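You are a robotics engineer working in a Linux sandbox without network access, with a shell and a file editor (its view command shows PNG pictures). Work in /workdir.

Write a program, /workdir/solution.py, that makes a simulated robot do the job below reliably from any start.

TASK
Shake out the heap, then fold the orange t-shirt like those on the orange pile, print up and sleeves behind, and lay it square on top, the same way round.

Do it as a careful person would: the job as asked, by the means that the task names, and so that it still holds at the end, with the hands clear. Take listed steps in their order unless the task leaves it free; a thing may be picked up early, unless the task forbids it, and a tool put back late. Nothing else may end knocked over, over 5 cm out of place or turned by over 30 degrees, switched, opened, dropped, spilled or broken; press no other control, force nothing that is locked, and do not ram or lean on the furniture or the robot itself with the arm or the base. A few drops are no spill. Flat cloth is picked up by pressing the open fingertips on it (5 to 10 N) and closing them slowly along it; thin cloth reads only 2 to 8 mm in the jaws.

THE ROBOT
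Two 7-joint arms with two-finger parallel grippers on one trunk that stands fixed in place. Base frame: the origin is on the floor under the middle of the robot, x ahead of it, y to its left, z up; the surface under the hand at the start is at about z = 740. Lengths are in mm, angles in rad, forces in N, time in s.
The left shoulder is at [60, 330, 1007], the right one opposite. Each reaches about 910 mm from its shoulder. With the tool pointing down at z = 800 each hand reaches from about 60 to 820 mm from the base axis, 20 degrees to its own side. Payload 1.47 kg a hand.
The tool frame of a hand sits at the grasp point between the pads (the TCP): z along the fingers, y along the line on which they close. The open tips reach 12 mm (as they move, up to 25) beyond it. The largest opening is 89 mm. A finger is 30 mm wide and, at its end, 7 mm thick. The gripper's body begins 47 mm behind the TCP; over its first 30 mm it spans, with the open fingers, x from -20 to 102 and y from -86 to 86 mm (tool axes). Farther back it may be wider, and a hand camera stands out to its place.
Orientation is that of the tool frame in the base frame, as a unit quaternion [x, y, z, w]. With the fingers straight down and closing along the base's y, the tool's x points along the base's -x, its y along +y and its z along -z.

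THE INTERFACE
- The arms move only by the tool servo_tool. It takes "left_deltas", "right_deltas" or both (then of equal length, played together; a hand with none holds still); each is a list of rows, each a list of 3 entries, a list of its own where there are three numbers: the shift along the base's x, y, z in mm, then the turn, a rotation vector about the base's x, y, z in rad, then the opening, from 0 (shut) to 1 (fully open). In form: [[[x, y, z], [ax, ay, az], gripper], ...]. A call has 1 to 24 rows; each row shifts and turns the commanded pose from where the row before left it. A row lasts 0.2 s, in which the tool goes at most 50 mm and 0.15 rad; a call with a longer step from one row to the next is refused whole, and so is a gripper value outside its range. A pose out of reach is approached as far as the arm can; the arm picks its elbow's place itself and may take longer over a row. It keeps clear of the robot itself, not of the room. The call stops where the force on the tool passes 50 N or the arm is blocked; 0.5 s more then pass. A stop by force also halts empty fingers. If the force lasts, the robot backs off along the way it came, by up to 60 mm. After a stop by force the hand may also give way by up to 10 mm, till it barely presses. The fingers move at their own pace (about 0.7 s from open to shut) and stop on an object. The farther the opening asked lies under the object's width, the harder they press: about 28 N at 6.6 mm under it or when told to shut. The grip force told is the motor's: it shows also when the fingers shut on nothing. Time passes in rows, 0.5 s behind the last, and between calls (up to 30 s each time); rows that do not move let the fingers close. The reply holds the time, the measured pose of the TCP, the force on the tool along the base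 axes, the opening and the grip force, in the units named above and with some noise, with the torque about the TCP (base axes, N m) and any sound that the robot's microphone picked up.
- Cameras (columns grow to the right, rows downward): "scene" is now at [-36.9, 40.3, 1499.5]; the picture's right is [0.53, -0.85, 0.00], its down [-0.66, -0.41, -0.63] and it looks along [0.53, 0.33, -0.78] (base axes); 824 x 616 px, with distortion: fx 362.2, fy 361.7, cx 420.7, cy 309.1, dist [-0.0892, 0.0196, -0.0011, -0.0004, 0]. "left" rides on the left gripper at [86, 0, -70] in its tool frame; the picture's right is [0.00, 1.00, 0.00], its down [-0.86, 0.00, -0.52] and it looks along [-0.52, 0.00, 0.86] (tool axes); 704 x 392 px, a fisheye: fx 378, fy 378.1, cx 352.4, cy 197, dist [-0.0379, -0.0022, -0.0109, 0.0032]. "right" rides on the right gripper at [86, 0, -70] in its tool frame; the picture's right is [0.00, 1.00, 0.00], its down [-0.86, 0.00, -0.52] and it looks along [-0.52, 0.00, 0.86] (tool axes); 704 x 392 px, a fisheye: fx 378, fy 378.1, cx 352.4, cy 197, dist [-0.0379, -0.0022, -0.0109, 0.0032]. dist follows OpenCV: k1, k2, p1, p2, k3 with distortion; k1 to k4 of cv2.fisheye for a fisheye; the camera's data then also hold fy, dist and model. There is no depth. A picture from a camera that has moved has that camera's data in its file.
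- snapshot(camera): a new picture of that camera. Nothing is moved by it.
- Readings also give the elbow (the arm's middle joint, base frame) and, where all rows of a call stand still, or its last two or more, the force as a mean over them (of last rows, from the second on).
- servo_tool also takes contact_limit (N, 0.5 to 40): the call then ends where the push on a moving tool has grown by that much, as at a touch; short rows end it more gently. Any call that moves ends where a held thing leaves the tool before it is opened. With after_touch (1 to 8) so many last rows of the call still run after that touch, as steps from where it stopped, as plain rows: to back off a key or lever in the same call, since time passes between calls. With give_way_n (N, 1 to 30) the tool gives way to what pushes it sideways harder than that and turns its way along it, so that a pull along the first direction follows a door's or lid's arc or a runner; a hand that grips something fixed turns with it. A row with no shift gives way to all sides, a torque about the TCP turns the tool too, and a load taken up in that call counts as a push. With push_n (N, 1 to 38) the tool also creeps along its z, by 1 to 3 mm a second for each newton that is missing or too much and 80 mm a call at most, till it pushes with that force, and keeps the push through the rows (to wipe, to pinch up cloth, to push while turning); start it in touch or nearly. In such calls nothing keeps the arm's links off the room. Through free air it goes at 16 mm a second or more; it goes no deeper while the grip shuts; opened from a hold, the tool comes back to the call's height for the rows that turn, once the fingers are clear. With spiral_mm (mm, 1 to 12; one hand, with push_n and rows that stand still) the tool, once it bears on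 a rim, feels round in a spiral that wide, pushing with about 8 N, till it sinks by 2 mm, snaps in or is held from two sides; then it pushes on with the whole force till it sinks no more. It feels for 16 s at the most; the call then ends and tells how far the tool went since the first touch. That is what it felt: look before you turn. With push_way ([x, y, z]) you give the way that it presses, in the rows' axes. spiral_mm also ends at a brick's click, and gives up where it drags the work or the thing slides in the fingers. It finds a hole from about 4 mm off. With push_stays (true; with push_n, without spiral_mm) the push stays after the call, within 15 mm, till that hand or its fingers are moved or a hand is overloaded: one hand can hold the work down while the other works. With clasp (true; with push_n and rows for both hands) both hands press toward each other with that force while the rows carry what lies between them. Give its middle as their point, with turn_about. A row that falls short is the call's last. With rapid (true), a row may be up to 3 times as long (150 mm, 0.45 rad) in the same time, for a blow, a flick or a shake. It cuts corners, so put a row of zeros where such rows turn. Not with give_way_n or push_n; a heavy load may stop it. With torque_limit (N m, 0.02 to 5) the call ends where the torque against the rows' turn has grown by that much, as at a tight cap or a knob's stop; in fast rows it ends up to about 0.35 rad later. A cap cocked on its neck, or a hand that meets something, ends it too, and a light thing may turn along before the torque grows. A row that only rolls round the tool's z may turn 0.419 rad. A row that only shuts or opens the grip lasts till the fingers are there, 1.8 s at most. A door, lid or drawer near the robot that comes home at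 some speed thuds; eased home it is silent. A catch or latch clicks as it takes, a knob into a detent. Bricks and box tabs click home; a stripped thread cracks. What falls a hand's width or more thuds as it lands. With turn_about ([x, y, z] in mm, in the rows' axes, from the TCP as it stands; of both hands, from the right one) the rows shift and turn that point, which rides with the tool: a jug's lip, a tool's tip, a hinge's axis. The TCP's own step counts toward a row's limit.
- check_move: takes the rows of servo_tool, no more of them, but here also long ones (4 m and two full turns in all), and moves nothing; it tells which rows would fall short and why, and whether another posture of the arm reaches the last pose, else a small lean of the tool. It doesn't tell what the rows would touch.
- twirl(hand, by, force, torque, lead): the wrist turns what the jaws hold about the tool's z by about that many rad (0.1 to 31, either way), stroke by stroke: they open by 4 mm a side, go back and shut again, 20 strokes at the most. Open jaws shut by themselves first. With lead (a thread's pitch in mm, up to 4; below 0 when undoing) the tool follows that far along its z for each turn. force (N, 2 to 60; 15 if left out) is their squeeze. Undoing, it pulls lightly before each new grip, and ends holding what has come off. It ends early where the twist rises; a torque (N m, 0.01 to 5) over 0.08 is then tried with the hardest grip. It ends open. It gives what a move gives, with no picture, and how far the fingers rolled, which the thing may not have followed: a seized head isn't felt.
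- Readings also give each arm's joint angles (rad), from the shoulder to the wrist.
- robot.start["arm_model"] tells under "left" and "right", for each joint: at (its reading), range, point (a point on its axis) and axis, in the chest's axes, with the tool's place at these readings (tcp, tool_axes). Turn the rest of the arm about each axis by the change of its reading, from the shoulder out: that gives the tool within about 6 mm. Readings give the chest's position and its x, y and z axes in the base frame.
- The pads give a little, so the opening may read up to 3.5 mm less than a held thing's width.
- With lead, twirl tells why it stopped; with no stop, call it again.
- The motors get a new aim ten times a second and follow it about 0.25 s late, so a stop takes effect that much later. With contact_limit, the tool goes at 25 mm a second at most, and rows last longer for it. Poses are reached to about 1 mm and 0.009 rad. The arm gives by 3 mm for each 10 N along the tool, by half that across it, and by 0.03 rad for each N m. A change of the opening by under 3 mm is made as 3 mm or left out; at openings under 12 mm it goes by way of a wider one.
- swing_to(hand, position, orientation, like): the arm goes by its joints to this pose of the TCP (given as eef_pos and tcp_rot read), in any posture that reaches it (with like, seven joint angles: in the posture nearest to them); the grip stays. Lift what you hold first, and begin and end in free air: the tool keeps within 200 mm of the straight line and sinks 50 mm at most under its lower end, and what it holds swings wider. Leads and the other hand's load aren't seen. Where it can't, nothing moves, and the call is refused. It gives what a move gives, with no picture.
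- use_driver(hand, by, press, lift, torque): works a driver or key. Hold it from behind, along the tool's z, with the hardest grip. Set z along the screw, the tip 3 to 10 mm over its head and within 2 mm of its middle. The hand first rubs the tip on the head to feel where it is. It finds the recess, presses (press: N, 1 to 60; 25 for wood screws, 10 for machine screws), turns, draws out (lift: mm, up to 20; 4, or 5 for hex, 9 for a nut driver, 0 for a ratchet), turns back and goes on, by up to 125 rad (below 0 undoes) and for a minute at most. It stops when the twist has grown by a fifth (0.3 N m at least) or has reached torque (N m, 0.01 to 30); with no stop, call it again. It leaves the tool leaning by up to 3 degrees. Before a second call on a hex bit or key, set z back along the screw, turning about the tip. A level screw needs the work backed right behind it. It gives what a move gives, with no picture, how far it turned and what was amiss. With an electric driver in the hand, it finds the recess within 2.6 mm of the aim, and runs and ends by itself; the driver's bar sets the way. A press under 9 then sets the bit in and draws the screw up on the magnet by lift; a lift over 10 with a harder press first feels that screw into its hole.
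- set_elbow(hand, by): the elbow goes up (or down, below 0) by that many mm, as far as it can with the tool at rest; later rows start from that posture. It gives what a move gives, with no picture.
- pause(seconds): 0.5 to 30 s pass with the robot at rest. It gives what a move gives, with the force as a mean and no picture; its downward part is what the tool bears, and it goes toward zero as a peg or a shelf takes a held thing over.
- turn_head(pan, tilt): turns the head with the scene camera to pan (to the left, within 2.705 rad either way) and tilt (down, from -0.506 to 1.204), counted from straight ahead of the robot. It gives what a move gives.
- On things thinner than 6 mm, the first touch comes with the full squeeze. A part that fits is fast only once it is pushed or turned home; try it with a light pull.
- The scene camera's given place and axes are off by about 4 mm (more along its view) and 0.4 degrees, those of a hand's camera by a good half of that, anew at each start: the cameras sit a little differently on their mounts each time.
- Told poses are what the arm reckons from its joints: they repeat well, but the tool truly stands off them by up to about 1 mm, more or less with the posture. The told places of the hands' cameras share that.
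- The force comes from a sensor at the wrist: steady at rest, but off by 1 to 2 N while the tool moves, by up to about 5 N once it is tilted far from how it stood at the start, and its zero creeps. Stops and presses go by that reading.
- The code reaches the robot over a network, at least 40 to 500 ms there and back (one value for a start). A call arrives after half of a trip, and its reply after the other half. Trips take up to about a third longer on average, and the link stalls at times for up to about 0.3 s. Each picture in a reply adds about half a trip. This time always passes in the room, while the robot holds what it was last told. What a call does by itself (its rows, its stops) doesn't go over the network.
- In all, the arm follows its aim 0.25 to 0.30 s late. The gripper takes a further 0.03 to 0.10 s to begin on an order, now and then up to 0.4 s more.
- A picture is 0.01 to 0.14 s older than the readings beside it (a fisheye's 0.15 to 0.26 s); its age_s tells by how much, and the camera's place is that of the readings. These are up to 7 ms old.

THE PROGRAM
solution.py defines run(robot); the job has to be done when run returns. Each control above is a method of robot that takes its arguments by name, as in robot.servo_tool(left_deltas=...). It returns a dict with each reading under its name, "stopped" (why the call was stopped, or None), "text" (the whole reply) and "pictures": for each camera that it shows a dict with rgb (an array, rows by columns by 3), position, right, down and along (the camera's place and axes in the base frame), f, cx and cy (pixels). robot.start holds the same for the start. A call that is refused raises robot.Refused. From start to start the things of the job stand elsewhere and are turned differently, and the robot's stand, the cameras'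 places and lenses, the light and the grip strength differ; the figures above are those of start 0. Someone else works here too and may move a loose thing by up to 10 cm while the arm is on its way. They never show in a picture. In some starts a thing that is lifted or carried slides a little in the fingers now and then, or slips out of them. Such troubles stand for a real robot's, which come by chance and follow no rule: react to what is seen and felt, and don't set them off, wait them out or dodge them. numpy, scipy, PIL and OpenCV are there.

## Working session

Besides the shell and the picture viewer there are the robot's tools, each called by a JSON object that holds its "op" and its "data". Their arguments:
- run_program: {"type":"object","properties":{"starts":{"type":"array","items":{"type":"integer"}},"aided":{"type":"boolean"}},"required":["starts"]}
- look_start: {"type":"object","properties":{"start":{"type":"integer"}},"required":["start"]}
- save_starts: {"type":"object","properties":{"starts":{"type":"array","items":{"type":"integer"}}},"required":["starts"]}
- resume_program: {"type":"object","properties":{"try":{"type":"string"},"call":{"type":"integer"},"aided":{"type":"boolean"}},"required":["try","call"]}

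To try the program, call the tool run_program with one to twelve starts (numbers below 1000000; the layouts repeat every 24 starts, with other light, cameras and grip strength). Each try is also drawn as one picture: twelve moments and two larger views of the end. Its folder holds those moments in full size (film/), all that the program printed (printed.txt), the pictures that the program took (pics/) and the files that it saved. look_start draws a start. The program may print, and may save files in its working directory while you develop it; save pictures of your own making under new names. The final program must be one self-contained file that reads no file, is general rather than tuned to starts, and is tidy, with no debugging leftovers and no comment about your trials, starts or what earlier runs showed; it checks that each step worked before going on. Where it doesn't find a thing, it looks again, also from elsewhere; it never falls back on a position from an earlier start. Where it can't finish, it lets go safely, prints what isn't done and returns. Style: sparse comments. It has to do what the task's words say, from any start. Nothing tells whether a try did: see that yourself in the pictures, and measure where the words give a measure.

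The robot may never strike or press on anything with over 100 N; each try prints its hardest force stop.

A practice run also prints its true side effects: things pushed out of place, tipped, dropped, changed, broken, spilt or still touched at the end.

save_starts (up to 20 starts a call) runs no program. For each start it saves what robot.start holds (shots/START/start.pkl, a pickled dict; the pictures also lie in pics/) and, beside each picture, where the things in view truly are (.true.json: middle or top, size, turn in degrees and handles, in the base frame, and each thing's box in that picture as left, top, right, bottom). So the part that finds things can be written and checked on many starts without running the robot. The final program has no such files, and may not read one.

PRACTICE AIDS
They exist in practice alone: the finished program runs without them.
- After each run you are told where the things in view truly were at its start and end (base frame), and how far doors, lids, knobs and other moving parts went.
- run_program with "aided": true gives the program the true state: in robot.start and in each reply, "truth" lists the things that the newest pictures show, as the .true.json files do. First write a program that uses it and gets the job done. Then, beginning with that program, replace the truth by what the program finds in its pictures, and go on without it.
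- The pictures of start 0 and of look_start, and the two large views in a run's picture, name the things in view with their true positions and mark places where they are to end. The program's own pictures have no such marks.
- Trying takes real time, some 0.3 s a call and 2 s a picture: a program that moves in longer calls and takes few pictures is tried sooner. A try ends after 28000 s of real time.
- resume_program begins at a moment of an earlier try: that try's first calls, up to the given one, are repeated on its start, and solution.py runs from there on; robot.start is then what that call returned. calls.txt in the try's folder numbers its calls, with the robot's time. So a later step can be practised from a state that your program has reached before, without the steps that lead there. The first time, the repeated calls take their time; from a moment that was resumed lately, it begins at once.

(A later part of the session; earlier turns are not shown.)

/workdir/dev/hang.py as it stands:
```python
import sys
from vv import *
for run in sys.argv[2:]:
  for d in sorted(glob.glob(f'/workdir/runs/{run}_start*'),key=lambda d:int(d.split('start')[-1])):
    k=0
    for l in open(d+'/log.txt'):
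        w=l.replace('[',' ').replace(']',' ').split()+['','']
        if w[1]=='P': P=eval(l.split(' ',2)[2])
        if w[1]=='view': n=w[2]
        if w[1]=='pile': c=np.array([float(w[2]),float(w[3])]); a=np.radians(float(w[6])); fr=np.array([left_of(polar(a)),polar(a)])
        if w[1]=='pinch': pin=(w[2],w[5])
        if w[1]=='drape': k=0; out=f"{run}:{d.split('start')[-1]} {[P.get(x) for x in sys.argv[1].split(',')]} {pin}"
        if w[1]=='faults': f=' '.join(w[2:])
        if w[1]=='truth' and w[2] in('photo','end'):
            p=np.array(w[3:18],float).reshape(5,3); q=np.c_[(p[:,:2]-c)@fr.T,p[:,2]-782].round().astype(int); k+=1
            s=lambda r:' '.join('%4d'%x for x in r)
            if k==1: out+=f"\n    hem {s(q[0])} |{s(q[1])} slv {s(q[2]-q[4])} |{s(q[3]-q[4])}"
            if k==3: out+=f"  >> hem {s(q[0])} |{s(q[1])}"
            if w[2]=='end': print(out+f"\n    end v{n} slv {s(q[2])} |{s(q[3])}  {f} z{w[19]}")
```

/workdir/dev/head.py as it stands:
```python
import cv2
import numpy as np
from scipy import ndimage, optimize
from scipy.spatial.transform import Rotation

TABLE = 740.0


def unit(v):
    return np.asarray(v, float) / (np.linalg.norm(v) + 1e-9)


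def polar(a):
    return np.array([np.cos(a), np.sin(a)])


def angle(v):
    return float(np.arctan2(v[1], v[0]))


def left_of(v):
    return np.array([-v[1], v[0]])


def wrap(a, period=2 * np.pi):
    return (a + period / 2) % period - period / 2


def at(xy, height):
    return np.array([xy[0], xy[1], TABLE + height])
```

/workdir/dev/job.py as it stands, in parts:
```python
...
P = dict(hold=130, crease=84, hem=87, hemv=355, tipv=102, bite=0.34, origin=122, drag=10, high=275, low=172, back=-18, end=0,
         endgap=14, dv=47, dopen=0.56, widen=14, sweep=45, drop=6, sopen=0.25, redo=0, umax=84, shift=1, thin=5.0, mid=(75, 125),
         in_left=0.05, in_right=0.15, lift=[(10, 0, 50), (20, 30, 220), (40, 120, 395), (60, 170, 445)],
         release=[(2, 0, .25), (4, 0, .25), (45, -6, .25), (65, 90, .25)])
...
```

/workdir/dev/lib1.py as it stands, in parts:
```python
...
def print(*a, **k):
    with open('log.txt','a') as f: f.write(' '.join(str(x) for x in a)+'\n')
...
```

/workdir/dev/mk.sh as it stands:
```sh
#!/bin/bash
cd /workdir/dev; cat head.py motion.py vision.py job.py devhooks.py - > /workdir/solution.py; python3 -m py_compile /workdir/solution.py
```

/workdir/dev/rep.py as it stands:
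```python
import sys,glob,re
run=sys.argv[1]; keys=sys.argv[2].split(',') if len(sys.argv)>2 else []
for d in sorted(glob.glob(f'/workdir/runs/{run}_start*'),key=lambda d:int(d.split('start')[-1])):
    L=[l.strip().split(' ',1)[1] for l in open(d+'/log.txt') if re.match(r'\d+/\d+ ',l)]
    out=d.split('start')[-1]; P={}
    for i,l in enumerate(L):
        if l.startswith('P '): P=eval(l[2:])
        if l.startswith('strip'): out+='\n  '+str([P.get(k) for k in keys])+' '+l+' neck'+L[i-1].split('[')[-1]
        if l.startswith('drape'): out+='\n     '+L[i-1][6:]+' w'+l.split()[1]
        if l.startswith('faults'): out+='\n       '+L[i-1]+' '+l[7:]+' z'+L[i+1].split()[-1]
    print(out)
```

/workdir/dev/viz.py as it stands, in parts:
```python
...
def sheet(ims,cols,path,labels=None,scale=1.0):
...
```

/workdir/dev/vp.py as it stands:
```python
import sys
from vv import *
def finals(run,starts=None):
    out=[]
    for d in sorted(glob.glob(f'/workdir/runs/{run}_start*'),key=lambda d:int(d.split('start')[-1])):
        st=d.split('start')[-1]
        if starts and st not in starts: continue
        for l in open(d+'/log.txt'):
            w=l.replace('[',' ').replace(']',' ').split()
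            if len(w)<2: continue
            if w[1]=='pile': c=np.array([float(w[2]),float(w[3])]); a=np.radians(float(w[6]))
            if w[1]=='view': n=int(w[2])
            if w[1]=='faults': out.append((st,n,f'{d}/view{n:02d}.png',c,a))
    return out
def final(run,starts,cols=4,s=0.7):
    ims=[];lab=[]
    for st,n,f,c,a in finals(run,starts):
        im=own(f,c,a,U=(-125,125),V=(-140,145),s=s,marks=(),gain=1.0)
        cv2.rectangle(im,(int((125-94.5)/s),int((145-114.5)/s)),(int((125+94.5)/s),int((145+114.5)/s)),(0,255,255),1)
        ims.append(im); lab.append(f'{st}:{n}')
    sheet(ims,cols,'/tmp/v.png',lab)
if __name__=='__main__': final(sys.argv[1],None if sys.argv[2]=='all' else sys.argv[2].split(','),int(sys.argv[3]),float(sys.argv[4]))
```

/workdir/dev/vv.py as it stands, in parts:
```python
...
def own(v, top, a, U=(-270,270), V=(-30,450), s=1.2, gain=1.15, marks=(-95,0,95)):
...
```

{"op": "run_program", "data": {"starts": [169,170,171,172,173,175,176,177,179,181,235,189], "aided": true}}

```text
start 169: the program ran to its end; ended at 226 s after 122 calls; force stops 0; side effects: none; picture: runs/021_start169/film.png
truly, at the start (base frame, mm): orange t-shirt middle [419.0, 384.0, 772.0], its own corners (two of the hem, then the upper outer ends) [[422.0, 322.0, 742.0], [422.0, 371.0, 741.0], [515.0, 416.0, 741.0], [348.0, 336.0, 741.0]], the middle of its top edge [440.0, 472.0, 744.0], 20% lying open; folded orange t-shirt middle [356.0, 15.0, 771.0], turned -94.0 degrees; folded orange t-shirt middle [366.0, 14.0, 750.0], turned -97.0 degrees; card tray middle [615.0, -45.0, 762.0], turned -90.0 degrees; earplug case middle [380.0, -295.0, 749.0], turned -2.0 degrees; preamp leaflet middle [824.0, 130.0, 873.0], turned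 -90.0 degrees
truly, at the end (base frame, mm): orange t-shirt middle [363.0, 13.0, 792.0], its own corners (two of the hem, then the upper outer ends) [[406.0, 8.0, 787.0], [411.0, 5.0, 791.0], [422.0, 43.0, 783.0], [423.0, -34.0, 789.0]], the middle of its top edge [475.0, -5.0, 764.0], 29% lying open; folded orange t-shirt middle [356.0, 15.0, 771.0], turned -94.0 degrees; folded orange t-shirt middle [366.0, 14.0, 750.0], turned -97.0 degrees

start 170: the program ran to its end; ended at 238 s after 126 calls; force stops 0; side effects: none; picture: runs/021_start170/film.png
truly, at the start (base frame, mm): orange t-shirt middle [469.0, 434.0, 772.0], its own corners (two of the hem, then the upper outer ends) [[472.0, 372.0, 742.0], [472.0, 421.0, 741.0], [565.0, 466.0, 741.0], [398.0, 386.0, 741.0]], the middle of its top edge [490.0, 522.0, 744.0], 20% lying open; folded orange t-shirt middle [387.0, 42.0, 771.0], turned -88.0 degrees; folded orange t-shirt middle [398.0, 47.0, 750.0], turned -90.0 degrees; card tray middle [660.0, 10.0, 762.0], turned -88.0 degrees; earplug case middle [430.0, -245.0, 749.0], turned -2.0 degrees
truly, at the end (base frame, mm): orange t-shirt middle [375.0, 46.0, 794.0], its own corners (two of the hem, then the upper outer ends) [[443.0, 48.0, 794.0], [460.0, 9.0, 788.0], [416.0, 71.0, 791.0], [428.0, 20.0, 794.0]], the middle of its top edge [486.0, 50.0, 783.0], 28% lying open; folded orange t-shirt middle [387.0, 42.0, 771.0], turned -88.0 degrees; folded orange t-shirt middle [398.0, 47.0, 750.0], turned -90.0 degrees
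truly, parts that move: blue box inner wall turns from 90 (shut) to 0 (open) degrees: -0 at the start, -0 to -0 on the way, -0 at the end; blue box wall top turns from 90 (shut) to 0 (open) degrees: -0 at the start, -0 to -0 on the way, -0 at the end

start 171: the program ran to its end; ended at 229 s after 122 calls; force stops 0; side effects: none; picture: runs/021_start171/film.png
truly, at the start (base frame, mm): orange t-shirt middle [569.0, 334.0, 772.0], its own corners (two of the hem, then the upper outer ends) [[572.0, 272.0, 742.0], [571.0, 321.0, 741.0], [665.0, 366.0, 741.0], [498.0, 287.0, 741.0]], the middle of its top edge [590.0, 423.0, 744.0], 20% lying open; folded orange t-shirt middle [512.0, -80.0, 771.0], turned -88.0 degrees; folded orange t-shirt middle [522.0, -76.0, 750.0], turned -91.0 degrees; card tray middle [765.0, -95.0, 762.0], turned -90.0 degrees
truly, at the end (base frame, mm): orange t-shirt middle [508.0, -81.0, 793.0], its own corners (two of the hem, then the upper outer ends) [[568.0, -64.0, 791.0], [583.0, -100.0, 789.0], [551.0, -41.0, 791.0], [557.0, -120.0, 795.0]], the middle of its top edge [620.0, -100.0, 783.0], 28% lying open; folded orange t-shirt middle [512.0, -80.0, 771.0], turned -88.0 degrees; folded orange t-shirt middle [522.0, -76.0, 750.0], turned -91.0 degrees; card tray middle [765.0, -95.0, 762.0], turned -90.0 degrees
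truly, parts that move: blue box inner wall turns from 90 (shut) to 0 (open) degrees: -0 at the start, -0 to -0 on the way, -0 at the end; blue box wall top turns from 90 (shut) to 0 (open) degrees: -0 at the start, -0 to -0 on the way, -0 at the end

start 172: the program ran to its end; ended at 255 s after 122 calls; force stops 0; side effects: none; picture: runs/021_start172/film.png
truly, at the start (base frame, mm): orange t-shirt middle [419.0, 434.0, 772.0], its own corners (two of the hem, then the upper outer ends) [[422.0, 372.0, 742.0], [421.0, 421.0, 741.0], [515.0, 466.0, 741.0], [348.0, 387.0, 741.0]], the middle of its top edge [440.0, 523.0, 744.0], 20% lying open; folded orange t-shirt middle [326.0, 1.0, 771.0], turned -89.0 degrees; folded orange t-shirt middle [336.0, 4.0, 750.0], turned -92.0 degrees; card tray middle [600.0, 26.0, 762.0], turned -90.0 degrees; earplug case middle [380.0, -245.0, 749.0], turned -2.0 degrees
truly, at the end (base frame, mm): orange t-shirt middle [316.0, 8.0, 794.0], its own corners (two of the hem, then the upper outer ends) [[389.0, 12.0, 788.0], [399.0, 2.0, 792.0], [371.0, 40.0, 791.0], [370.0, -33.0, 795.0]], the middle of its top edge [366.0, -5.0, 816.0], 25% lying open; folded orange t-shirt middle [326.0, 1.0, 771.0], turned -89.0 degrees; folded orange t-shirt middle [336.0, 4.0, 750.0], turned -92.0 degrees; card tray middle [600.0, 26.0, 762.0], turned -90.0 degrees
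truly, parts that move: blue box inner wall turns from 90 (shut) to 0 (open) degrees: -0 at the start, -0 to -0 on the way, -0 at the end; blue box wall top turns from 90 (shut) to 0 (open) degrees: -0 at the start, -0 to -0 on the way, -0 at the end; blue box front wall turns from 90 (shut) to 0 (open) degrees: -0 at the start, -0 to -0 on the way, -0 at the end

start 173: the program ran to its end; ended at 248 s after 122 calls; force stops 0; side effects: none; picture: runs/021_start173/film.png
truly, at the start (base frame, mm): orange t-shirt middle [569.0, 334.0, 772.0], its own corners (two of the hem, then the upper outer ends) [[572.0, 272.0, 742.0], [571.0, 321.0, 741.0], [665.0, 366.0, 741.0], [498.0, 287.0, 741.0]], the middle of its top edge [590.0, 423.0, 744.0], 20% lying open; folded orange t-shirt middle [504.0, -46.0, 771.0], turned -87.0 degrees; folded orange t-shirt middle [515.0, -41.0, 750.0], turned -90.0 degrees; card tray middle [765.0, -95.0, 762.0], turned -90.0 degrees
truly, at the end (base frame, mm): orange t-shirt middle [497.0, -45.0, 793.0], its own corners (two of the hem, then the upper outer ends) [[562.0, -52.0, 788.0], [572.0, -76.0, 789.0], [541.0, -6.0, 792.0], [560.0, -71.0, 795.0]], the middle of its top edge [613.0, -34.0, 783.0], 29% lying open; folded orange t-shirt middle [504.0, -46.0, 771.0], turned -87.0 degrees; folded orange t-shirt middle [515.0, -41.0, 750.0], turned -90.0 degrees
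truly, parts that move: blue box inner wall turns from 90 (shut) to 0 (open) degrees: -0 at the start, -0 to -0 on the way, -0 at the end

start 175: the program ran to its end; ended at 271 s after 126 calls; force stops 0; side effects: none; picture: runs/021_start175/film.png
truly, at the start (base frame, mm): orange t-shirt middle [469.0, 434.0, 772.0], its own corners (two of the hem, then the upper outer ends) [[472.0, 372.0, 742.0], [472.0, 421.0, 741.0], [565.0, 466.0, 741.0], [398.0, 386.0, 741.0]], the middle of its top edge [490.0, 522.0, 744.0], 20% lying open; folded orange t-shirt middle [404.0, 36.0, 771.0], turned -96.0 degrees; folded orange t-shirt middle [413.0, 33.0, 750.0], turned -98.0 degrees; card tray middle [665.0, 5.0, 762.0], turned -90.0 degrees; earplug case middle [430.0, -245.0, 749.0], turned -2.0 degrees
truly, at the end (base frame, mm): orange t-shirt middle [397.0, 46.0, 792.0], its own corners (two of the hem, then the upper outer ends) [[443.0, 50.0, 788.0], [455.0, 42.0, 789.0], [464.0, 49.0, 793.0], [454.0, -3.0, 798.0]], the middle of its top edge [509.0, 14.0, 783.0], 30% lying open; folded orange t-shirt middle [404.0, 36.0, 771.0], turned -96.0 degrees; folded orange t-shirt middle [413.0, 33.0, 750.0], turned -98.0 degrees
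truly, parts that move: blue box inner wall turns from 90 (shut) to 0 (open) degrees: -0 at the start, -0 to -0 on the way, -0 at the end; blue box wall top turns from 90 (shut) to 0 (open) degrees: -0 at the start, -0 to -0 on the way, -0 at the end

start 176: the program ran to its end; ended at 213 s after 122 calls; force stops 0; side effects: none; picture: runs/021_start176/film.png
truly, at the start (base frame, mm): orange t-shirt middle [469.0, 334.0, 772.0], its own corners (two of the hem, then the upper outer ends) [[472.0, 272.0, 742.0], [471.0, 321.0, 741.0], [565.0, 366.0, 741.0], [398.0, 287.0, 741.0]], the middle of its top edge [490.0, 423.0, 744.0], 20% lying open; folded orange t-shirt middle [391.0, -80.0, 771.0], turned -95.0 degrees; folded orange t-shirt middle [401.0, -81.0, 750.0], turned -98.0 degrees
truly, at the end (base frame, mm): orange t-shirt middle [405.0, -69.0, 793.0], its own corners (two of the hem, then the upper outer ends) [[457.0, -71.0, 788.0], [461.0, -78.0, 791.0], [465.0, -55.0, 790.0], [448.0, -118.0, 796.0]], the middle of its top edge [508.0, -102.0, 763.0], 28% lying open; folded orange t-shirt middle [391.0, -80.0, 771.0], turned -95.0 degrees; folded orange t-shirt middle [401.0, -81.0, 750.0], turned -98.0 degrees
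truly, parts that move: blue box inner wall turns from 90 (shut) to 0 (open) degrees: -0 at the start, -0 to -0 on the way, -0 at the end; blue box wall top turns from 90 (shut) to 0 (open) degrees: -0 at the start, -0 to -0 on the way, -0 at the end

start 177: the program ran to its end; ended at 255 s after 126 calls; force stops 0; side effects: none; picture: runs/021_start177/film.png
truly, at the start (base frame, mm): orange t-shirt middle [419.0, 384.0, 772.0], its own corners (two of the hem, then the upper outer ends) [[422.0, 322.0, 742.0], [421.0, 371.0, 741.0], [515.0, 416.0, 741.0], [348.0, 337.0, 741.0]], the middle of its top edge [440.0, 473.0, 744.0], 20% lying open; folded orange t-shirt middle [335.0, -21.0, 771.0], turned -88.0 degrees; folded orange t-shirt middle [345.0, -17.0, 750.0], turned -91.0 degrees; card tray middle [605.0, -39.0, 762.0], turned -88.0 degrees; earplug case middle [380.0, -295.0, 749.0], turned -2.0 degrees
truly, at the end (base frame, mm): orange t-shirt middle [327.0, -25.0, 796.0], its own corners (two of the hem, then the upper outer ends) [[389.0, -28.0, 789.0], [390.0, -30.0, 794.0], [395.0, 20.0, 789.0], [391.0, -62.0, 799.0]], the middle of its top edge [344.0, -29.0, 813.0], 23% lying open; folded orange t-shirt middle [335.0, -21.0, 771.0], turned -88.0 degrees; folded orange t-shirt middle [345.0, -17.0, 750.0], turned -91.0 degrees
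truly, parts that move: blue box inner wall turns from 90 (shut) to 0 (open) degrees: -0 at the start, -0 to -0 on the way, -0 at the end; blue box wall top turns from 90 (shut) to 0 (open) degrees: -0 at the start, -0 to -0 on the way, -0 at the end

start 179: the program ran to its end; ended at 224 s after 126 calls; force stops 0; side effects: none; picture: runs/021_start179/film.png
truly, at the start (base frame, mm): orange t-shirt middle [419.0, 434.0, 772.0], its own corners (two of the hem, then the upper outer ends) [[422.0, 372.0, 742.0], [421.0, 421.0, 741.0], [515.0, 466.0, 741.0], [348.0, 387.0, 741.0]], the middle of its top edge [440.0, 523.0, 744.0], 20% lying open; folded orange t-shirt middle [355.0, 47.0, 771.0], turned -88.0 degrees; folded orange t-shirt middle [365.0, 52.0, 750.0], turned -91.0 degrees; card tray middle [615.0, 5.0, 762.0], turned -90.0 degrees; earplug case middle [380.0, -245.0, 749.0], turned -2.0 degrees
truly, at the end (base frame, mm): orange t-shirt middle [351.0, 50.0, 793.0], its own corners (two of the hem, then the upper outer ends) [[427.0, 61.0, 790.0], [430.0, 38.0, 791.0], [391.0, 47.0, 790.0], [410.0, 19.0, 796.0]], the middle of its top edge [460.0, 45.0, 783.0], 28% lying open; folded orange t-shirt middle [355.0, 47.0, 771.0], turned -88.0 degrees; folded orange t-shirt middle [365.0, 52.0, 750.0], turned -91.0 degrees
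truly, parts that move: blue box inner wall turns from 90 (shut) to 0 (open) degrees: -0 at the start, -0 to -0 on the way, -0 at the end; blue box wall top turns from 90 (shut) to 0 (open) degrees: -0 at the start, -0 to -0 on the way, -0 at the end

start 181: the program ran to its end; ended at 252 s after 122 calls; force stops 0; side effects: none; picture: runs/021_start181/film.png
truly, at the start (base frame, mm): orange t-shirt middle [469.0, 334.0, 772.0], its own corners (two of the hem, then the upper outer ends) [[472.0, 272.0, 742.0], [471.0, 321.0, 741.0], [565.0, 366.0, 741.0], [398.0, 287.0, 741.0]], the middle of its top edge [490.0, 423.0, 744.0], 20% lying open; folded orange t-shirt middle [392.0, -78.0, 771.0], turned -84.0 degrees; folded orange t-shirt middle [404.0, -69.0, 750.0], turned -86.0 degrees; card tray middle [665.0, -95.0, 762.0], turned -90.0 degrees
truly, at the end (base frame, mm): orange t-shirt middle [382.0, -64.0, 791.0], its own corners (two of the hem, then the upper outer ends) [[447.0, 1.0, 791.0], [464.0, -78.0, 792.0], [431.0, -41.0, 786.0], [421.0, -102.0, 795.0]], the middle of its top edge [494.0, -71.0, 783.0], 29% lying open; folded orange t-shirt middle [392.0, -78.0, 771.0], turned -84.0 degrees; folded orange t-shirt middle [404.0, -69.0, 750.0], turned -86.0 degrees
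truly, parts that move: blue box inner wall turns from 90 (shut) to 0 (open) degrees: -0 at the start, -0 to -0 on the way, -0 at the end; blue box wall top turns from 90 (shut) to 0 (open) degrees: -0 at the start, -0 to -0 on the way, -0 at the end

start 235: the program ran to its end; ended at 231 s after 122 calls; force stops 0; side effects: none; picture: runs/021_start235/film.png
truly, at the start (base frame, mm): orange t-shirt middle [469.0, 434.0, 772.0], its own corners (two of the hem, then the upper outer ends) [[472.0, 372.0, 742.0], [471.0, 421.0, 741.0], [565.0, 466.0, 741.0], [398.0, 387.0, 741.0]], the middle of its top edge [490.0, 523.0, 744.0], 20% lying open; folded orange t-shirt middle [396.0, 114.0, 771.0], turned -95.0 degrees; folded orange t-shirt middle [406.0, 111.0, 750.0], turned -98.0 degrees; card tray middle [665.0, 5.0, 762.0], turned -90.0 degrees; earplug case middle [430.0, -245.0, 749.0], turned -2.0 degrees
truly, at the end (base frame, mm): orange t-shirt middle [392.0, 108.0, 792.0], its own corners (two of the hem, then the upper outer ends) [[451.0, 122.0, 790.0], [450.0, 46.0, 787.0], [428.0, 130.0, 789.0], [444.0, 66.0, 794.0]], the middle of its top edge [513.0, 92.0, 770.0], 31% lying open; folded orange t-shirt middle [396.0, 114.0, 771.0], turned -96.0 degrees; folded orange t-shirt middle [406.0, 111.0, 750.0], turned -98.0 degrees
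truly, parts that move: blue box inner wall turns from 90 (shut) to 0 (open) degrees: -0 at the start, -0 to -0 on the way, -0 at the end; blue box wall top turns from 90 (shut) to 0 (open) degrees: -0 at the start, -0 to -0 on the way, -0 at the end

start 189: the program ran to its end; ended at 240 s after 122 calls; force stops 0; side effects: none; picture: runs/021_start189/film.png
truly, at the start (base frame, mm): orange t-shirt middle [569.0, 334.0, 772.0], its own corners (two of the hem, then the upper outer ends) [[572.0, 272.0, 742.0], [571.0, 321.0, 741.0], [665.0, 366.0, 741.0], [498.0, 287.0, 741.0]], the middle of its top edge [590.0, 423.0, 744.0], 20% lying open; folded orange t-shirt middle [486.0, -35.0, 771.0], turned -93.0 degrees; folded orange t-shirt middle [496.0, -35.0, 750.0], turned -96.0 degrees
truly, at the end (base frame, mm): orange t-shirt middle [472.0, -27.0, 795.0], its own corners (two of the hem, then the upper outer ends) [[540.0, -12.0, 791.0], [555.0, -40.0, 788.0], [498.0, -47.0, 791.0], [510.0, -63.0, 797.0]], the middle of its top edge [581.0, -51.0, 783.0], 26% lying open; folded orange t-shirt middle [486.0, -35.0, 771.0], turned -93.0 degrees; folded orange t-shirt middle [496.0, -35.0, 750.0], turned -96.0 degrees
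truly, parts that move: blue box inner wall turns from 90 (shut) to 0 (open) degrees: -0 at the start, -0 to -0 on the way, -0 at the end
```

```bash
cd /workdir/dev; python3 rep.py 021 x | cut -c1-160; python3 - <<'E'
import sys
sys.path.insert(0,'/workdir/dev')
from vv import *
from vp import finals
O=[169,170,171,172,173,175,176,177,179,181,235,189]
ims=[];lab=[]
for r in range(4):
    for s in O[r::4]:
        for st,n,f,c,a in finals('021',[str(s)]):
            k=0.9
            im=own(f,c,a,U=(-125,125),V=(-140,145),s=k,marks=(),gain=1.0)
            cv2.rectangle(im,(int((125-94.5)/k),int((145-114.5)/k)),(int((125+94.5)/k),int((145+114.5)/k)),(0,255,255),1)
            ims.append(im); lab.append(f'R{r} {st}:{n}')
sheet(ims,6,'/tmp/v.png',lab)
E
```

```text
169
  [None] strip 66.7 [4.77 -6.59] neck-10.69   7.72]
     [[6.5 22.3 4.2] [6.5 14.4 3.8]] w131
       view 11 [-97.9 81.8 -104 120] -7.41 43.8 0.91 0.062 z837
       view 12 [-90.2 83.3 -105 130] -6.2 45.4 0.943 0.026 z810
170
  [None] strip 77.5 [3.51 3.62] neck-9.12 13.1 ]
     [[4.3 28.2 3.9] [6.1 12.8 4.22]] w142
       view 11 [-93.2 99.8 -112 108] 8.36 7.31 0.884 0.0494 z830
       view 12 [-93.4 102 -113 103] 10.2 8.21 0.882 0.0336 z818
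171
  [None] strip 72.7 [-3.66 3.31] neck-16.03   8.2 ]
     [[7.7 12.5 4.8] [6.6 10.9 3.8]] w129
       view 11 [-94.4 85 -108 122] -6.01 24.4 0.963 0.0372 z823
       view 12 [-95.9 85.1 -110 121] -6.42 24.9 0.989 0.022 z815
172
  [None] strip 63.3 [9.2 -7.12] neck-5.47  7.68]
     [[6.9 9.6 3.9] [5.5 21.8 3.9]] w139
       view 11 [-97.7 96.7 -109 101] 6.12 8.15 0.933 0.0861 z845
       view 12 [-89.2 95.3 -110 101] 5.93 8.72 0.92 0.0637 z840
173
  [None] strip 78.5 [0.393 5.03] neck-3.59  8.77]
     [[5.7 10.1 4.3] [7.6 13.6 4.8]] w140
       view 11 [-87.2 102 -113 114] 4.8 18.2 0.953 0.0553 z826
       view 12 [-87.3 104 -113 116] 5.04 19.7 0.972 0.044 z815
175
  [None] strip 71.9 [3.71 -0.938] neck-3.56  9.62]
     [[7.5 12.8 5.1]] w141
       view 11 [-92 103 -114 120] 6.72 22.5 0.857 0.0417 z816
       view 12 [-93.5 102 -115 118] 6.48 23.7 0.912 0.0286 z812
176
  [None] strip 76.9 [1.34 2.53] neck-2.62  5.69]
     [[7.5 12.7 3.9] [6.5 13.7 4.7]] w141
       view 11 [-99 104 -103 132] 18.8 48.1 0.88 0.0708 z840
       view 12 [-100 103 -103 132] 16.7 48.9 0.872 0.064 z833
177
  [None] strip 66.2 [4.58 -10.7] neck-8.62  8.27]
     [[6.6 17.2 3.9]] w134
       view 11 [-93.1 97.7 -109 103] -8.72 12.4 0.69 0.0984 z833
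       view 12 [-91.7 91.5 -110 103] -11.2 14.5 0.686 0.0935 z832
179
  [None] strip 75.3 [1.99 0.457] neck-5.98 10.  ]
     [[6 14.2 3.9] [5.2 18.1 3.62]] w141
       view 11 [-90.7 95.5 -108 113] 4.51 13.1 0.983 0.0314 z813
       view 12 [-94.6 96.2 -107 114] 3.74 13.8 0.991 0.0246 z811
181
  [None] strip 81.1 [12.3 0.821] neck-8.54  7.96]
     [[7.1 10.9 4] [7.1 14.2 3.7]] w140
       view 11 [-93.7 107 -112 113] 9.31 17.3 0.953 0.0339 z814
       view 12 [-95.4 107 -113 114] 8.81 18 0.961 0.027 z810
189
  [None] strip 66.4 [-0.184 -5.21] neck-13.34  12.48]
     [[7.7 14.5 4.3] [6.4 10.9 4]] w132
       view 11 [-82.6 97.9 -114 109] 7.37 14.7 0.99 0.0508 z831
       view 12 [-82.6 99.6 -116 107] 5.47 15 0.976 0.0327 z823
235
  [None] strip 74.5 [8.53 2.64] neck-13.17  -1.14]
     [[6 14.5 4] [6.9 12.8 4]] w138
       view 11 [-98.5 86.3 -111 115] -0.503 33.1 0.966 0.0462 z822
       view 12 [-99.8 88 -111 127] -1.27 33.8 0.97 0.0308 z810
```

View /tmp/v.png

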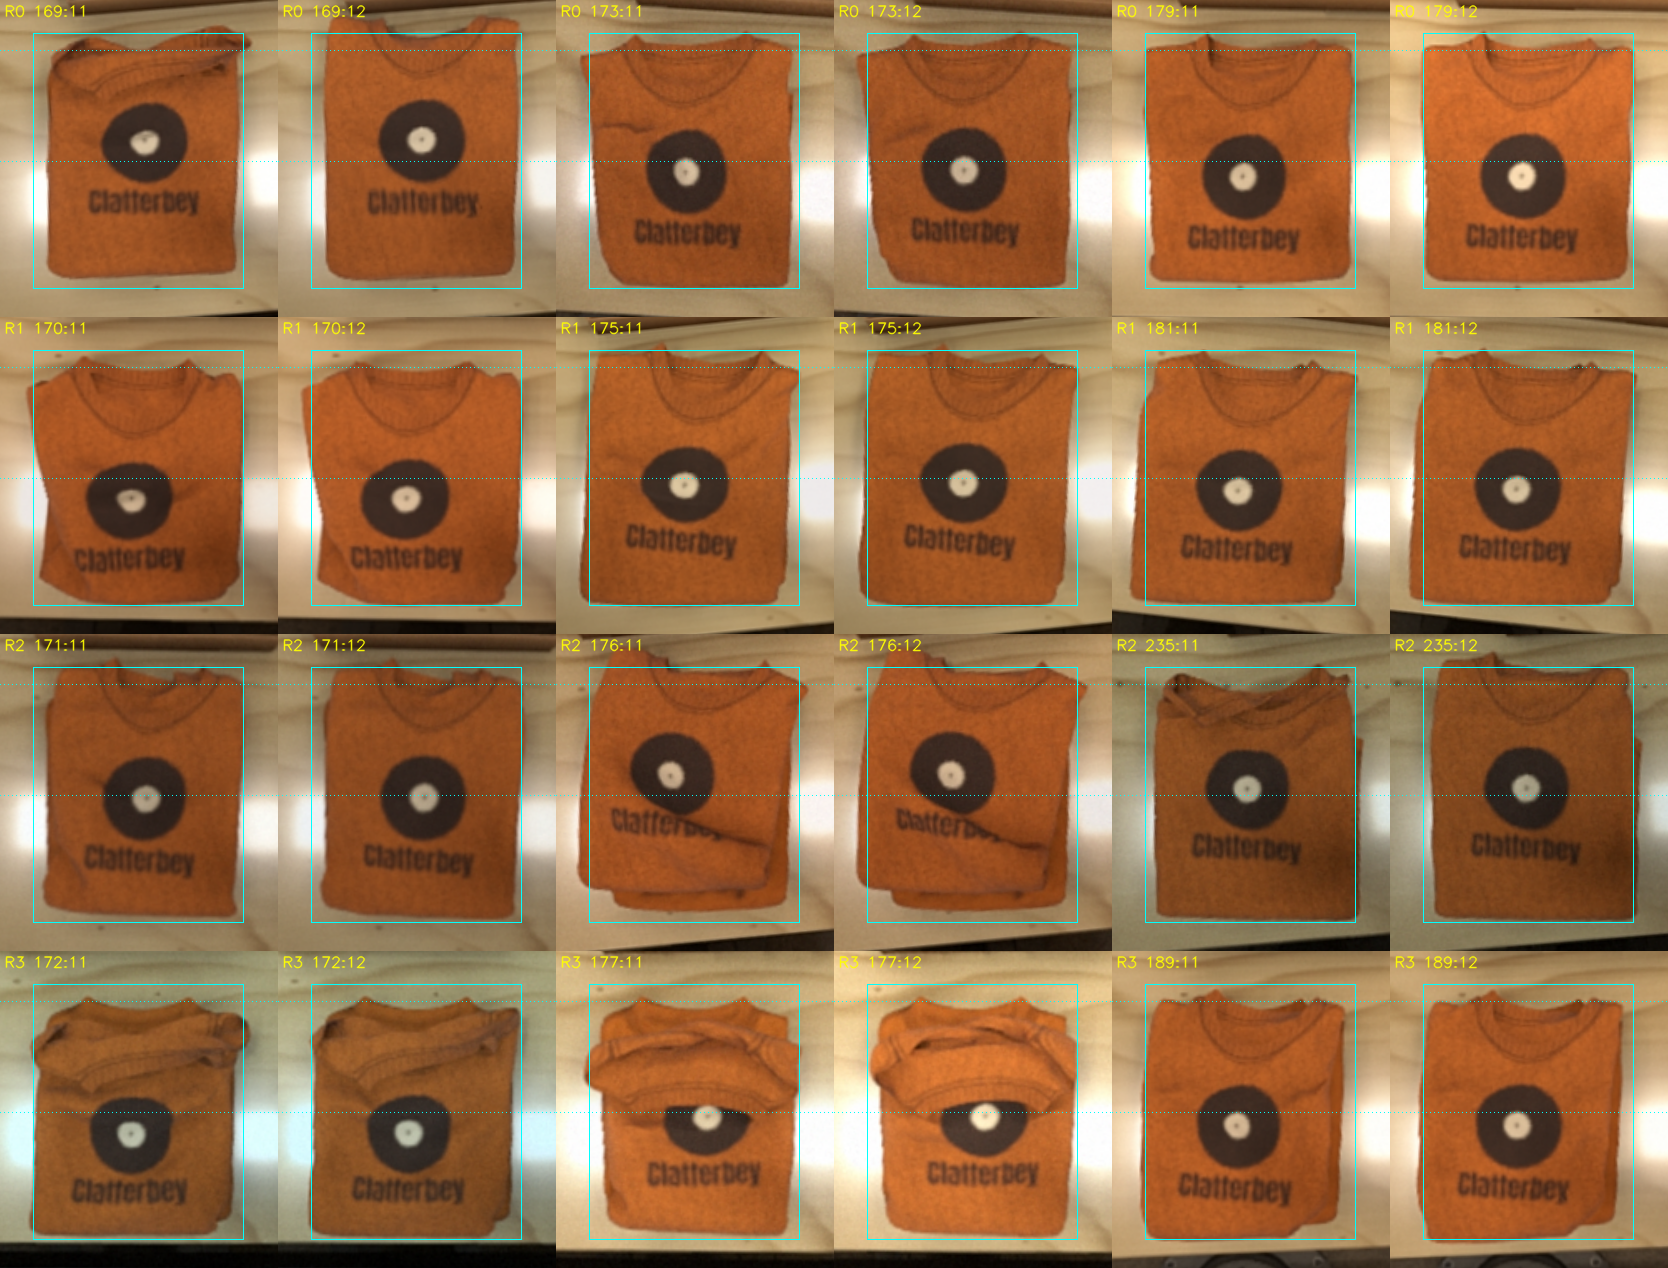

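```bash
cd /workdir/dev; python3 hang.py x 021 | grep -v "end v" | paste - - | cut -c1-170; cat > cen.py <<'E'
import sys,glob,re,numpy as np
R=[]
for run in sys.argv[1:]:
  for d in sorted(glob.glob(f'/workdir/runs/{run}_start*'),key=lambda d:int(d.split('start')[-1])):
    row=None
    for l in open(d+'/log.txt'):
        w=l.replace('[',' ').replace(']',' ').split()+['','']
        if w[1]=='P': P=eval(l.split(' ',2)[2])
        if w[1]=='edges': L=np.array(w[5:15],float); Rr=np.array(w[15:25],float); neck=np.array(w[26:28],float)
        if w[1]=='drape': dr=np.array(w[2:5],float)
        if w[1]=='faults': f=np.array(w[2:10],float); row=[*((L-Rr)/2)[[0,1,3,5,8]],(L+Rr)[:5].mean(),(L+Rr)[5:].mean(),*neck,*dr,(f[0]+f[1])/2-P['shift'],f[4]-P['shift'],f[5],f[6],f[7]]
    if row: R.append(row); print(d.split('/')[-1],' '.join(f'{x:6.1f}' if abs(x)>1.001 else f'{x:6.2f}' for x in row))
R=np.array(R); np.set_printoptions(precision=2,suppress=True,linewidth=200)
print('cols: mid40 mid80 mid160 mid240 mid360 wtop wlow necku neckv width aside held | outline disc ahead round wr')
print(R.mean(0)); print(R.std(0)); print(np.corrcoef(R.T)[12:])
E
python3 cen.py 019 020 021
```

```text
021:169 [None] ('6.5', '6.5')	    hem    3   78   43 |   4  104   48 slv   47   59   -4 | -34   41   -1  >> hem   -2   51   13 | -10   51   21
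021:170 [None] ('4.3', '6.1')	    hem    2   86   41 | -41  104   30 slv   28   45  -30 | -26   34  -10  >> hem    2   57   15 | -43   71   11
021:171 [None] ('7.7', '6.6')	    hem   12   83   44 | -14   96   32 slv   58   57  -22 | -28   41   -6  >> hem   14   54   13 | -28   67   16
021:172 [None] ('6.9', '5.5')	    hem   20   82   38 |   1   98   38 slv   35   46  -16 | -32   30   -5  >> hem   11   66   12 |  -3   74   14
021:173 [None] ('5.7', '7.6')	    hem  -10   72   38 | -41   98   29 slv   40   48  -24 | -33   40   -7  >> hem  -10   55   17 | -42   62   15
021:175 [None] ('7.5', '')	    hem   18   72   53 |  12   94   40 slv   35   61  -14 | -25   42   -2  >> hem   15   35    8 |   8   48   12
021:176 [None] ('7.5', '6.5')	    hem   20   82   40 |  22  104   49 slv   33   60    2 | -33   39   -4  >> hem   12   62   10 |   4   65   16
021:177 [None] ('6.6', '')	    hem   -6   90   47 |  -8  110   52 slv   43   73   -3 | -35   41    9  >> hem   -6   51   11 | -11   51   21
021:179 [None] ('6', '5.2')	    hem    2   91   37 | -12   90   30 slv    8   61  -31 | -36   28   -5  >> hem   19   70   20 | -19   72   16
021:181 [None] ('7.1', '7.1')	    hem   51   86   35 | -11  111   32 slv   37   56  -23 | -27   40  -22  >> hem   73   58   14 | -12   68   16
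021:189 [None] ('7.7', '6.4')	    hem   15   70   40 |   0   96   33 slv   27   55  -56 | -19   41  -27  >> hem   28   51   14 | -13   70    9
021:235 [None] ('6', '6.9')	    hem   24   97   49 | -50   74   39 slv   35   61  -34 | -32   45   -7  >> hem   33   48   16 | -67   50   19
019_start120   -2.0   -1.5   0.50    3.5    5.5  178.2  160.0   -6.6    1.8  140.0    2.5   52.2   -2.1    4.2   29.4   0.93   0.03
019_start122    6.5    4.0   1.00    1.5    4.5  179.6  161.6   -3.5    8.8  134.0    6.0   52.2  -15.2   0.05   27.3   0.95   0.07
019_start124   -1.5   -2.0   0.00    4.5    7.5  180.6  166.6  -10.6    6.5  142.0    1.8   52.2   -7.8   -8.4   16.7   0.96   0.04
019_start127  -0.50   -1.5   -1.5  -0.50   -5.0  183.6  161.0   -1.8    4.4  141.0    2.2   51.3   -2.0    8.8   35.6   0.94   0.03
019_start128   -2.5   -3.0    1.5    5.0    3.0  177.2  167.8   -8.7   11.8  137.0   0.28   52.7    3.8    3.9   21.8   0.95   0.03
019_start129   -3.5   -3.5   -6.5   -4.5   -2.0  179.6  161.6   -1.7   11.8  138.0   0.44   51.8    1.1    6.5   11.5   0.99   0.04
019_start131    3.0    3.0   0.00  -0.50   -5.0  180.6  161.8   -2.6   10.0  137.0    4.4   51.2   -2.8    6.9   18.6   0.95   0.03
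019_start132    2.0    2.0    2.5    8.0    7.0  179.4  163.4   -8.0    3.0  139.0    1.5   52.0    4.7   0.24   24.5   0.95   0.03
019_start133   -9.5   -7.5   -1.5    3.5    5.0  169.2  157.8  -11.9   10.2  130.0   -3.1   53.4   -9.0   -8.4   25.5   0.97   0.03
019_start139   -7.5   -6.0   -3.0   0.00   0.00  168.8  150.4   -9.8    5.7  135.0   -5.4   52.3  -13.3    3.0   23.0   0.94   0.03
019_start140    8.5   1.00   1.00    5.0   11.0  179.4  162.4  -0.03   10.7  135.0    5.4   54.3   -3.7   12.9   14.9   0.90   0.05
020_start146   -6.0   -3.0  -0.50    1.5   0.50  177.0  161.0   -9.2   11.9  136.0   -1.3   51.0    4.9    7.9   26.4   0.96   0.03
020_start150   -6.0   -6.0   0.50   1.00    1.5  179.8  149.8   -5.9   14.5  141.0   -1.8   55.9   0.90    6.5   13.9   0.89   0.05
020_start151   -3.0   -2.5  -1.00    2.0    1.5  182.0  170.4   -6.3   10.2  139.0    1.4   53.5  -0.80    6.0   20.5   0.96   0.05
020_start155   0.00    2.5    6.5   10.0    9.0  176.8  157.0   -6.6    5.9  141.0    2.1   51.0   0.80    3.2   21.9   0.93   0.03
020_start159    3.0    4.5    4.5    8.5    4.5  172.6  166.2   -7.1    9.7  131.0    5.7   51.6    9.2    7.1   43.1   0.96   0.03
020_start160   1.00    3.5   0.50    4.0    2.5  178.0  171.2   -4.4    3.5  128.0    4.6   53.5   -3.9   -3.1   13.3   0.87   0.06
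020_start163   -1.5   0.50    4.5    8.5   10.0  178.4  156.8  -12.2    8.3  146.0  -0.88   51.9  -0.20   -1.9   38.1   0.96   0.03
020_start166   -4.0   -4.0   -2.0  -1.00   -2.5  185.6  173.8   -2.6    4.6  140.0   0.29   53.8   -2.1    2.6   37.1   0.98   0.04
020_start187   -7.0   -5.5   -2.5  -0.50  -0.50  176.6  159.6   -7.2    5.3  140.0   -5.0   51.0  -0.25    7.1   25.2   0.95   0.03
020_start211  -0.50   0.50    2.0    3.5   -1.5  178.0  168.0   -4.4    4.5  147.0  -0.92   53.3    4.9    9.1   33.5   0.98   0.06
021_start169   1.00   0.50    2.5    7.5    8.5  171.0  156.4  -10.7    7.7  131.0    2.9   51.7   -4.5   -7.2   45.4   0.94   0.03
021_start170   -3.5   -2.0  -0.50   1.00   -1.5  184.6  163.2   -9.1   13.1  142.0    1.6   54.2    3.3    9.2    8.2   0.88   0.03
021_start171   -8.0   -8.0   -5.5   -1.5   -3.0  171.6  160.0  -16.0    8.2  129.0   -3.1   52.7   -6.4   -7.4   24.9   0.99   0.02
021_start172    2.5    2.0    5.0    8.5   11.5  178.6  160.4   -5.5    7.7  139.0    2.7   52.9    2.0    4.9    8.7   0.92   0.06
021_start173  -0.50  -0.50  -0.50  -0.50   -1.5  182.0  163.6   -3.6    8.8  140.0    2.0   52.6    7.4    4.0   19.7   0.97   0.04
021_start175    3.0    3.0  -0.50   0.00    5.5  177.2  161.6   -3.6    9.6  141.0    2.4   52.8    3.2    5.5   23.7   0.91   0.03
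021_start176   0.00  -0.50   -2.0   0.50    2.0  181.0  163.8   -2.6    5.7  141.0    2.0   52.4   0.50   15.7   48.9   0.87   0.06
021_start177    3.0    2.0    5.0    8.0    7.5  171.0  151.8   -8.6    8.3  134.0    4.0   53.1   -1.1  -12.2   14.5   0.69   0.09
021_start179   1.00   1.00  -0.50    1.5   1.00  180.2  159.2   -6.0   10.0  141.0    1.7   55.2  -0.20    2.7   13.8   0.99   0.02
021_start181  -1.00   1.00    3.5    5.5    6.5  184.0  175.4   -8.5    8.0  140.0    1.8   51.9    4.8    7.8   18.0   0.96   0.03
021_start189   -3.0   -2.0  -1.00    3.5    4.0  169.0  150.6  -13.3   12.5  132.0   -1.1   51.4    7.5    4.5   15.0   0.98   0.03
021_start235   -6.0   -3.0  -0.50   1.00    4.5  178.0  168.8  -13.2   -1.1  138.0   -4.3   52.2   -6.9   -2.3   33.8   0.97   0.03
cols: mid40 mid80 mid160 mid240 mid360 wtop wlow necku neckv width aside held | outline disc ahead round wr
[ -1.29  -0.94   0.35   2.97   3.08 177.85 161.91  -7.02   7.92 137.73   1.    52.58  -0.71   3.01  24.13   0.94   0.04]
[ 4.09  3.3   2.84  3.54  4.48  4.46  6.24  3.81  3.45  4.56  2.92  1.17  5.58  6.33 10.38  0.06  0.02]
[[ 0.11  0.25  0.28  0.2  -0.02  0.19  0.15  0.12  0.28  0.29  0.14 -0.07  1.    0.46 -0.06  0.02 -0.15]
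 [ 0.17  0.11 -0.11 -0.27 -0.28  0.48  0.19  0.59  0.19  0.42  0.11  0.    0.46  1.    0.04  0.16 -0.09]
 [-0.03  0.03  0.05  0.07 -0.03 -0.1   0.14 -0.05 -0.42  0.04 -0.06 -0.35 -0.06  0.04  1.    0.2  -0.16]
 [-0.31 -0.27 -0.35 -0.28 -0.26  0.12  0.28 -0.13 -0.02  0.11 -0.32 -0.21  0.02  0.16  0.2   1.   -0.67]
 [ 0.46  0.37  0.28  0.18  0.22  0.05 -0.03  0.34 -0.03 -0.04  0.42  0.26 -0.15 -0.09 -0.16 -0.67  1.  ]]
```

```bash
cd /workdir/dev; cat > vary.py <<'E'
ORDER=[193,194,195,196,197,199,200,201,203,205,259,213]
def VARY(k, t):
    d=dict(redo=0,steps=9,press=1,in_right=0.1,in_left=0.0,shift=0)
    d.update((dict(end=9,release=[(2,0,.25),(4,4,.25),(70,4,.25),(90,90,.4)]),
              dict(end=4,release=[(2,0,.25),(4,2,.25),(62,0,.25),(82,90,.4)]),
              dict(end=12,endgap=20,release=[(2,0,.25),(4,0,.25),(65,-6,.25),(85,90,.4)]))[k%3])
    d['hem']=(88,92)[k%2]
    return d
E
cat vary.py main1.py | ./mk.sh; python3 fake.py 014_start8 195 | cut -c1-200 | tail -3
```

```text
169/5 truth pressed [[0 0 0] [0 0 0] [0 0 0] [0 0 0]] [0 0 0] 0 0
172/5 corners [[43 -400] [43 -400] [43 -400] [43 -400]]
```

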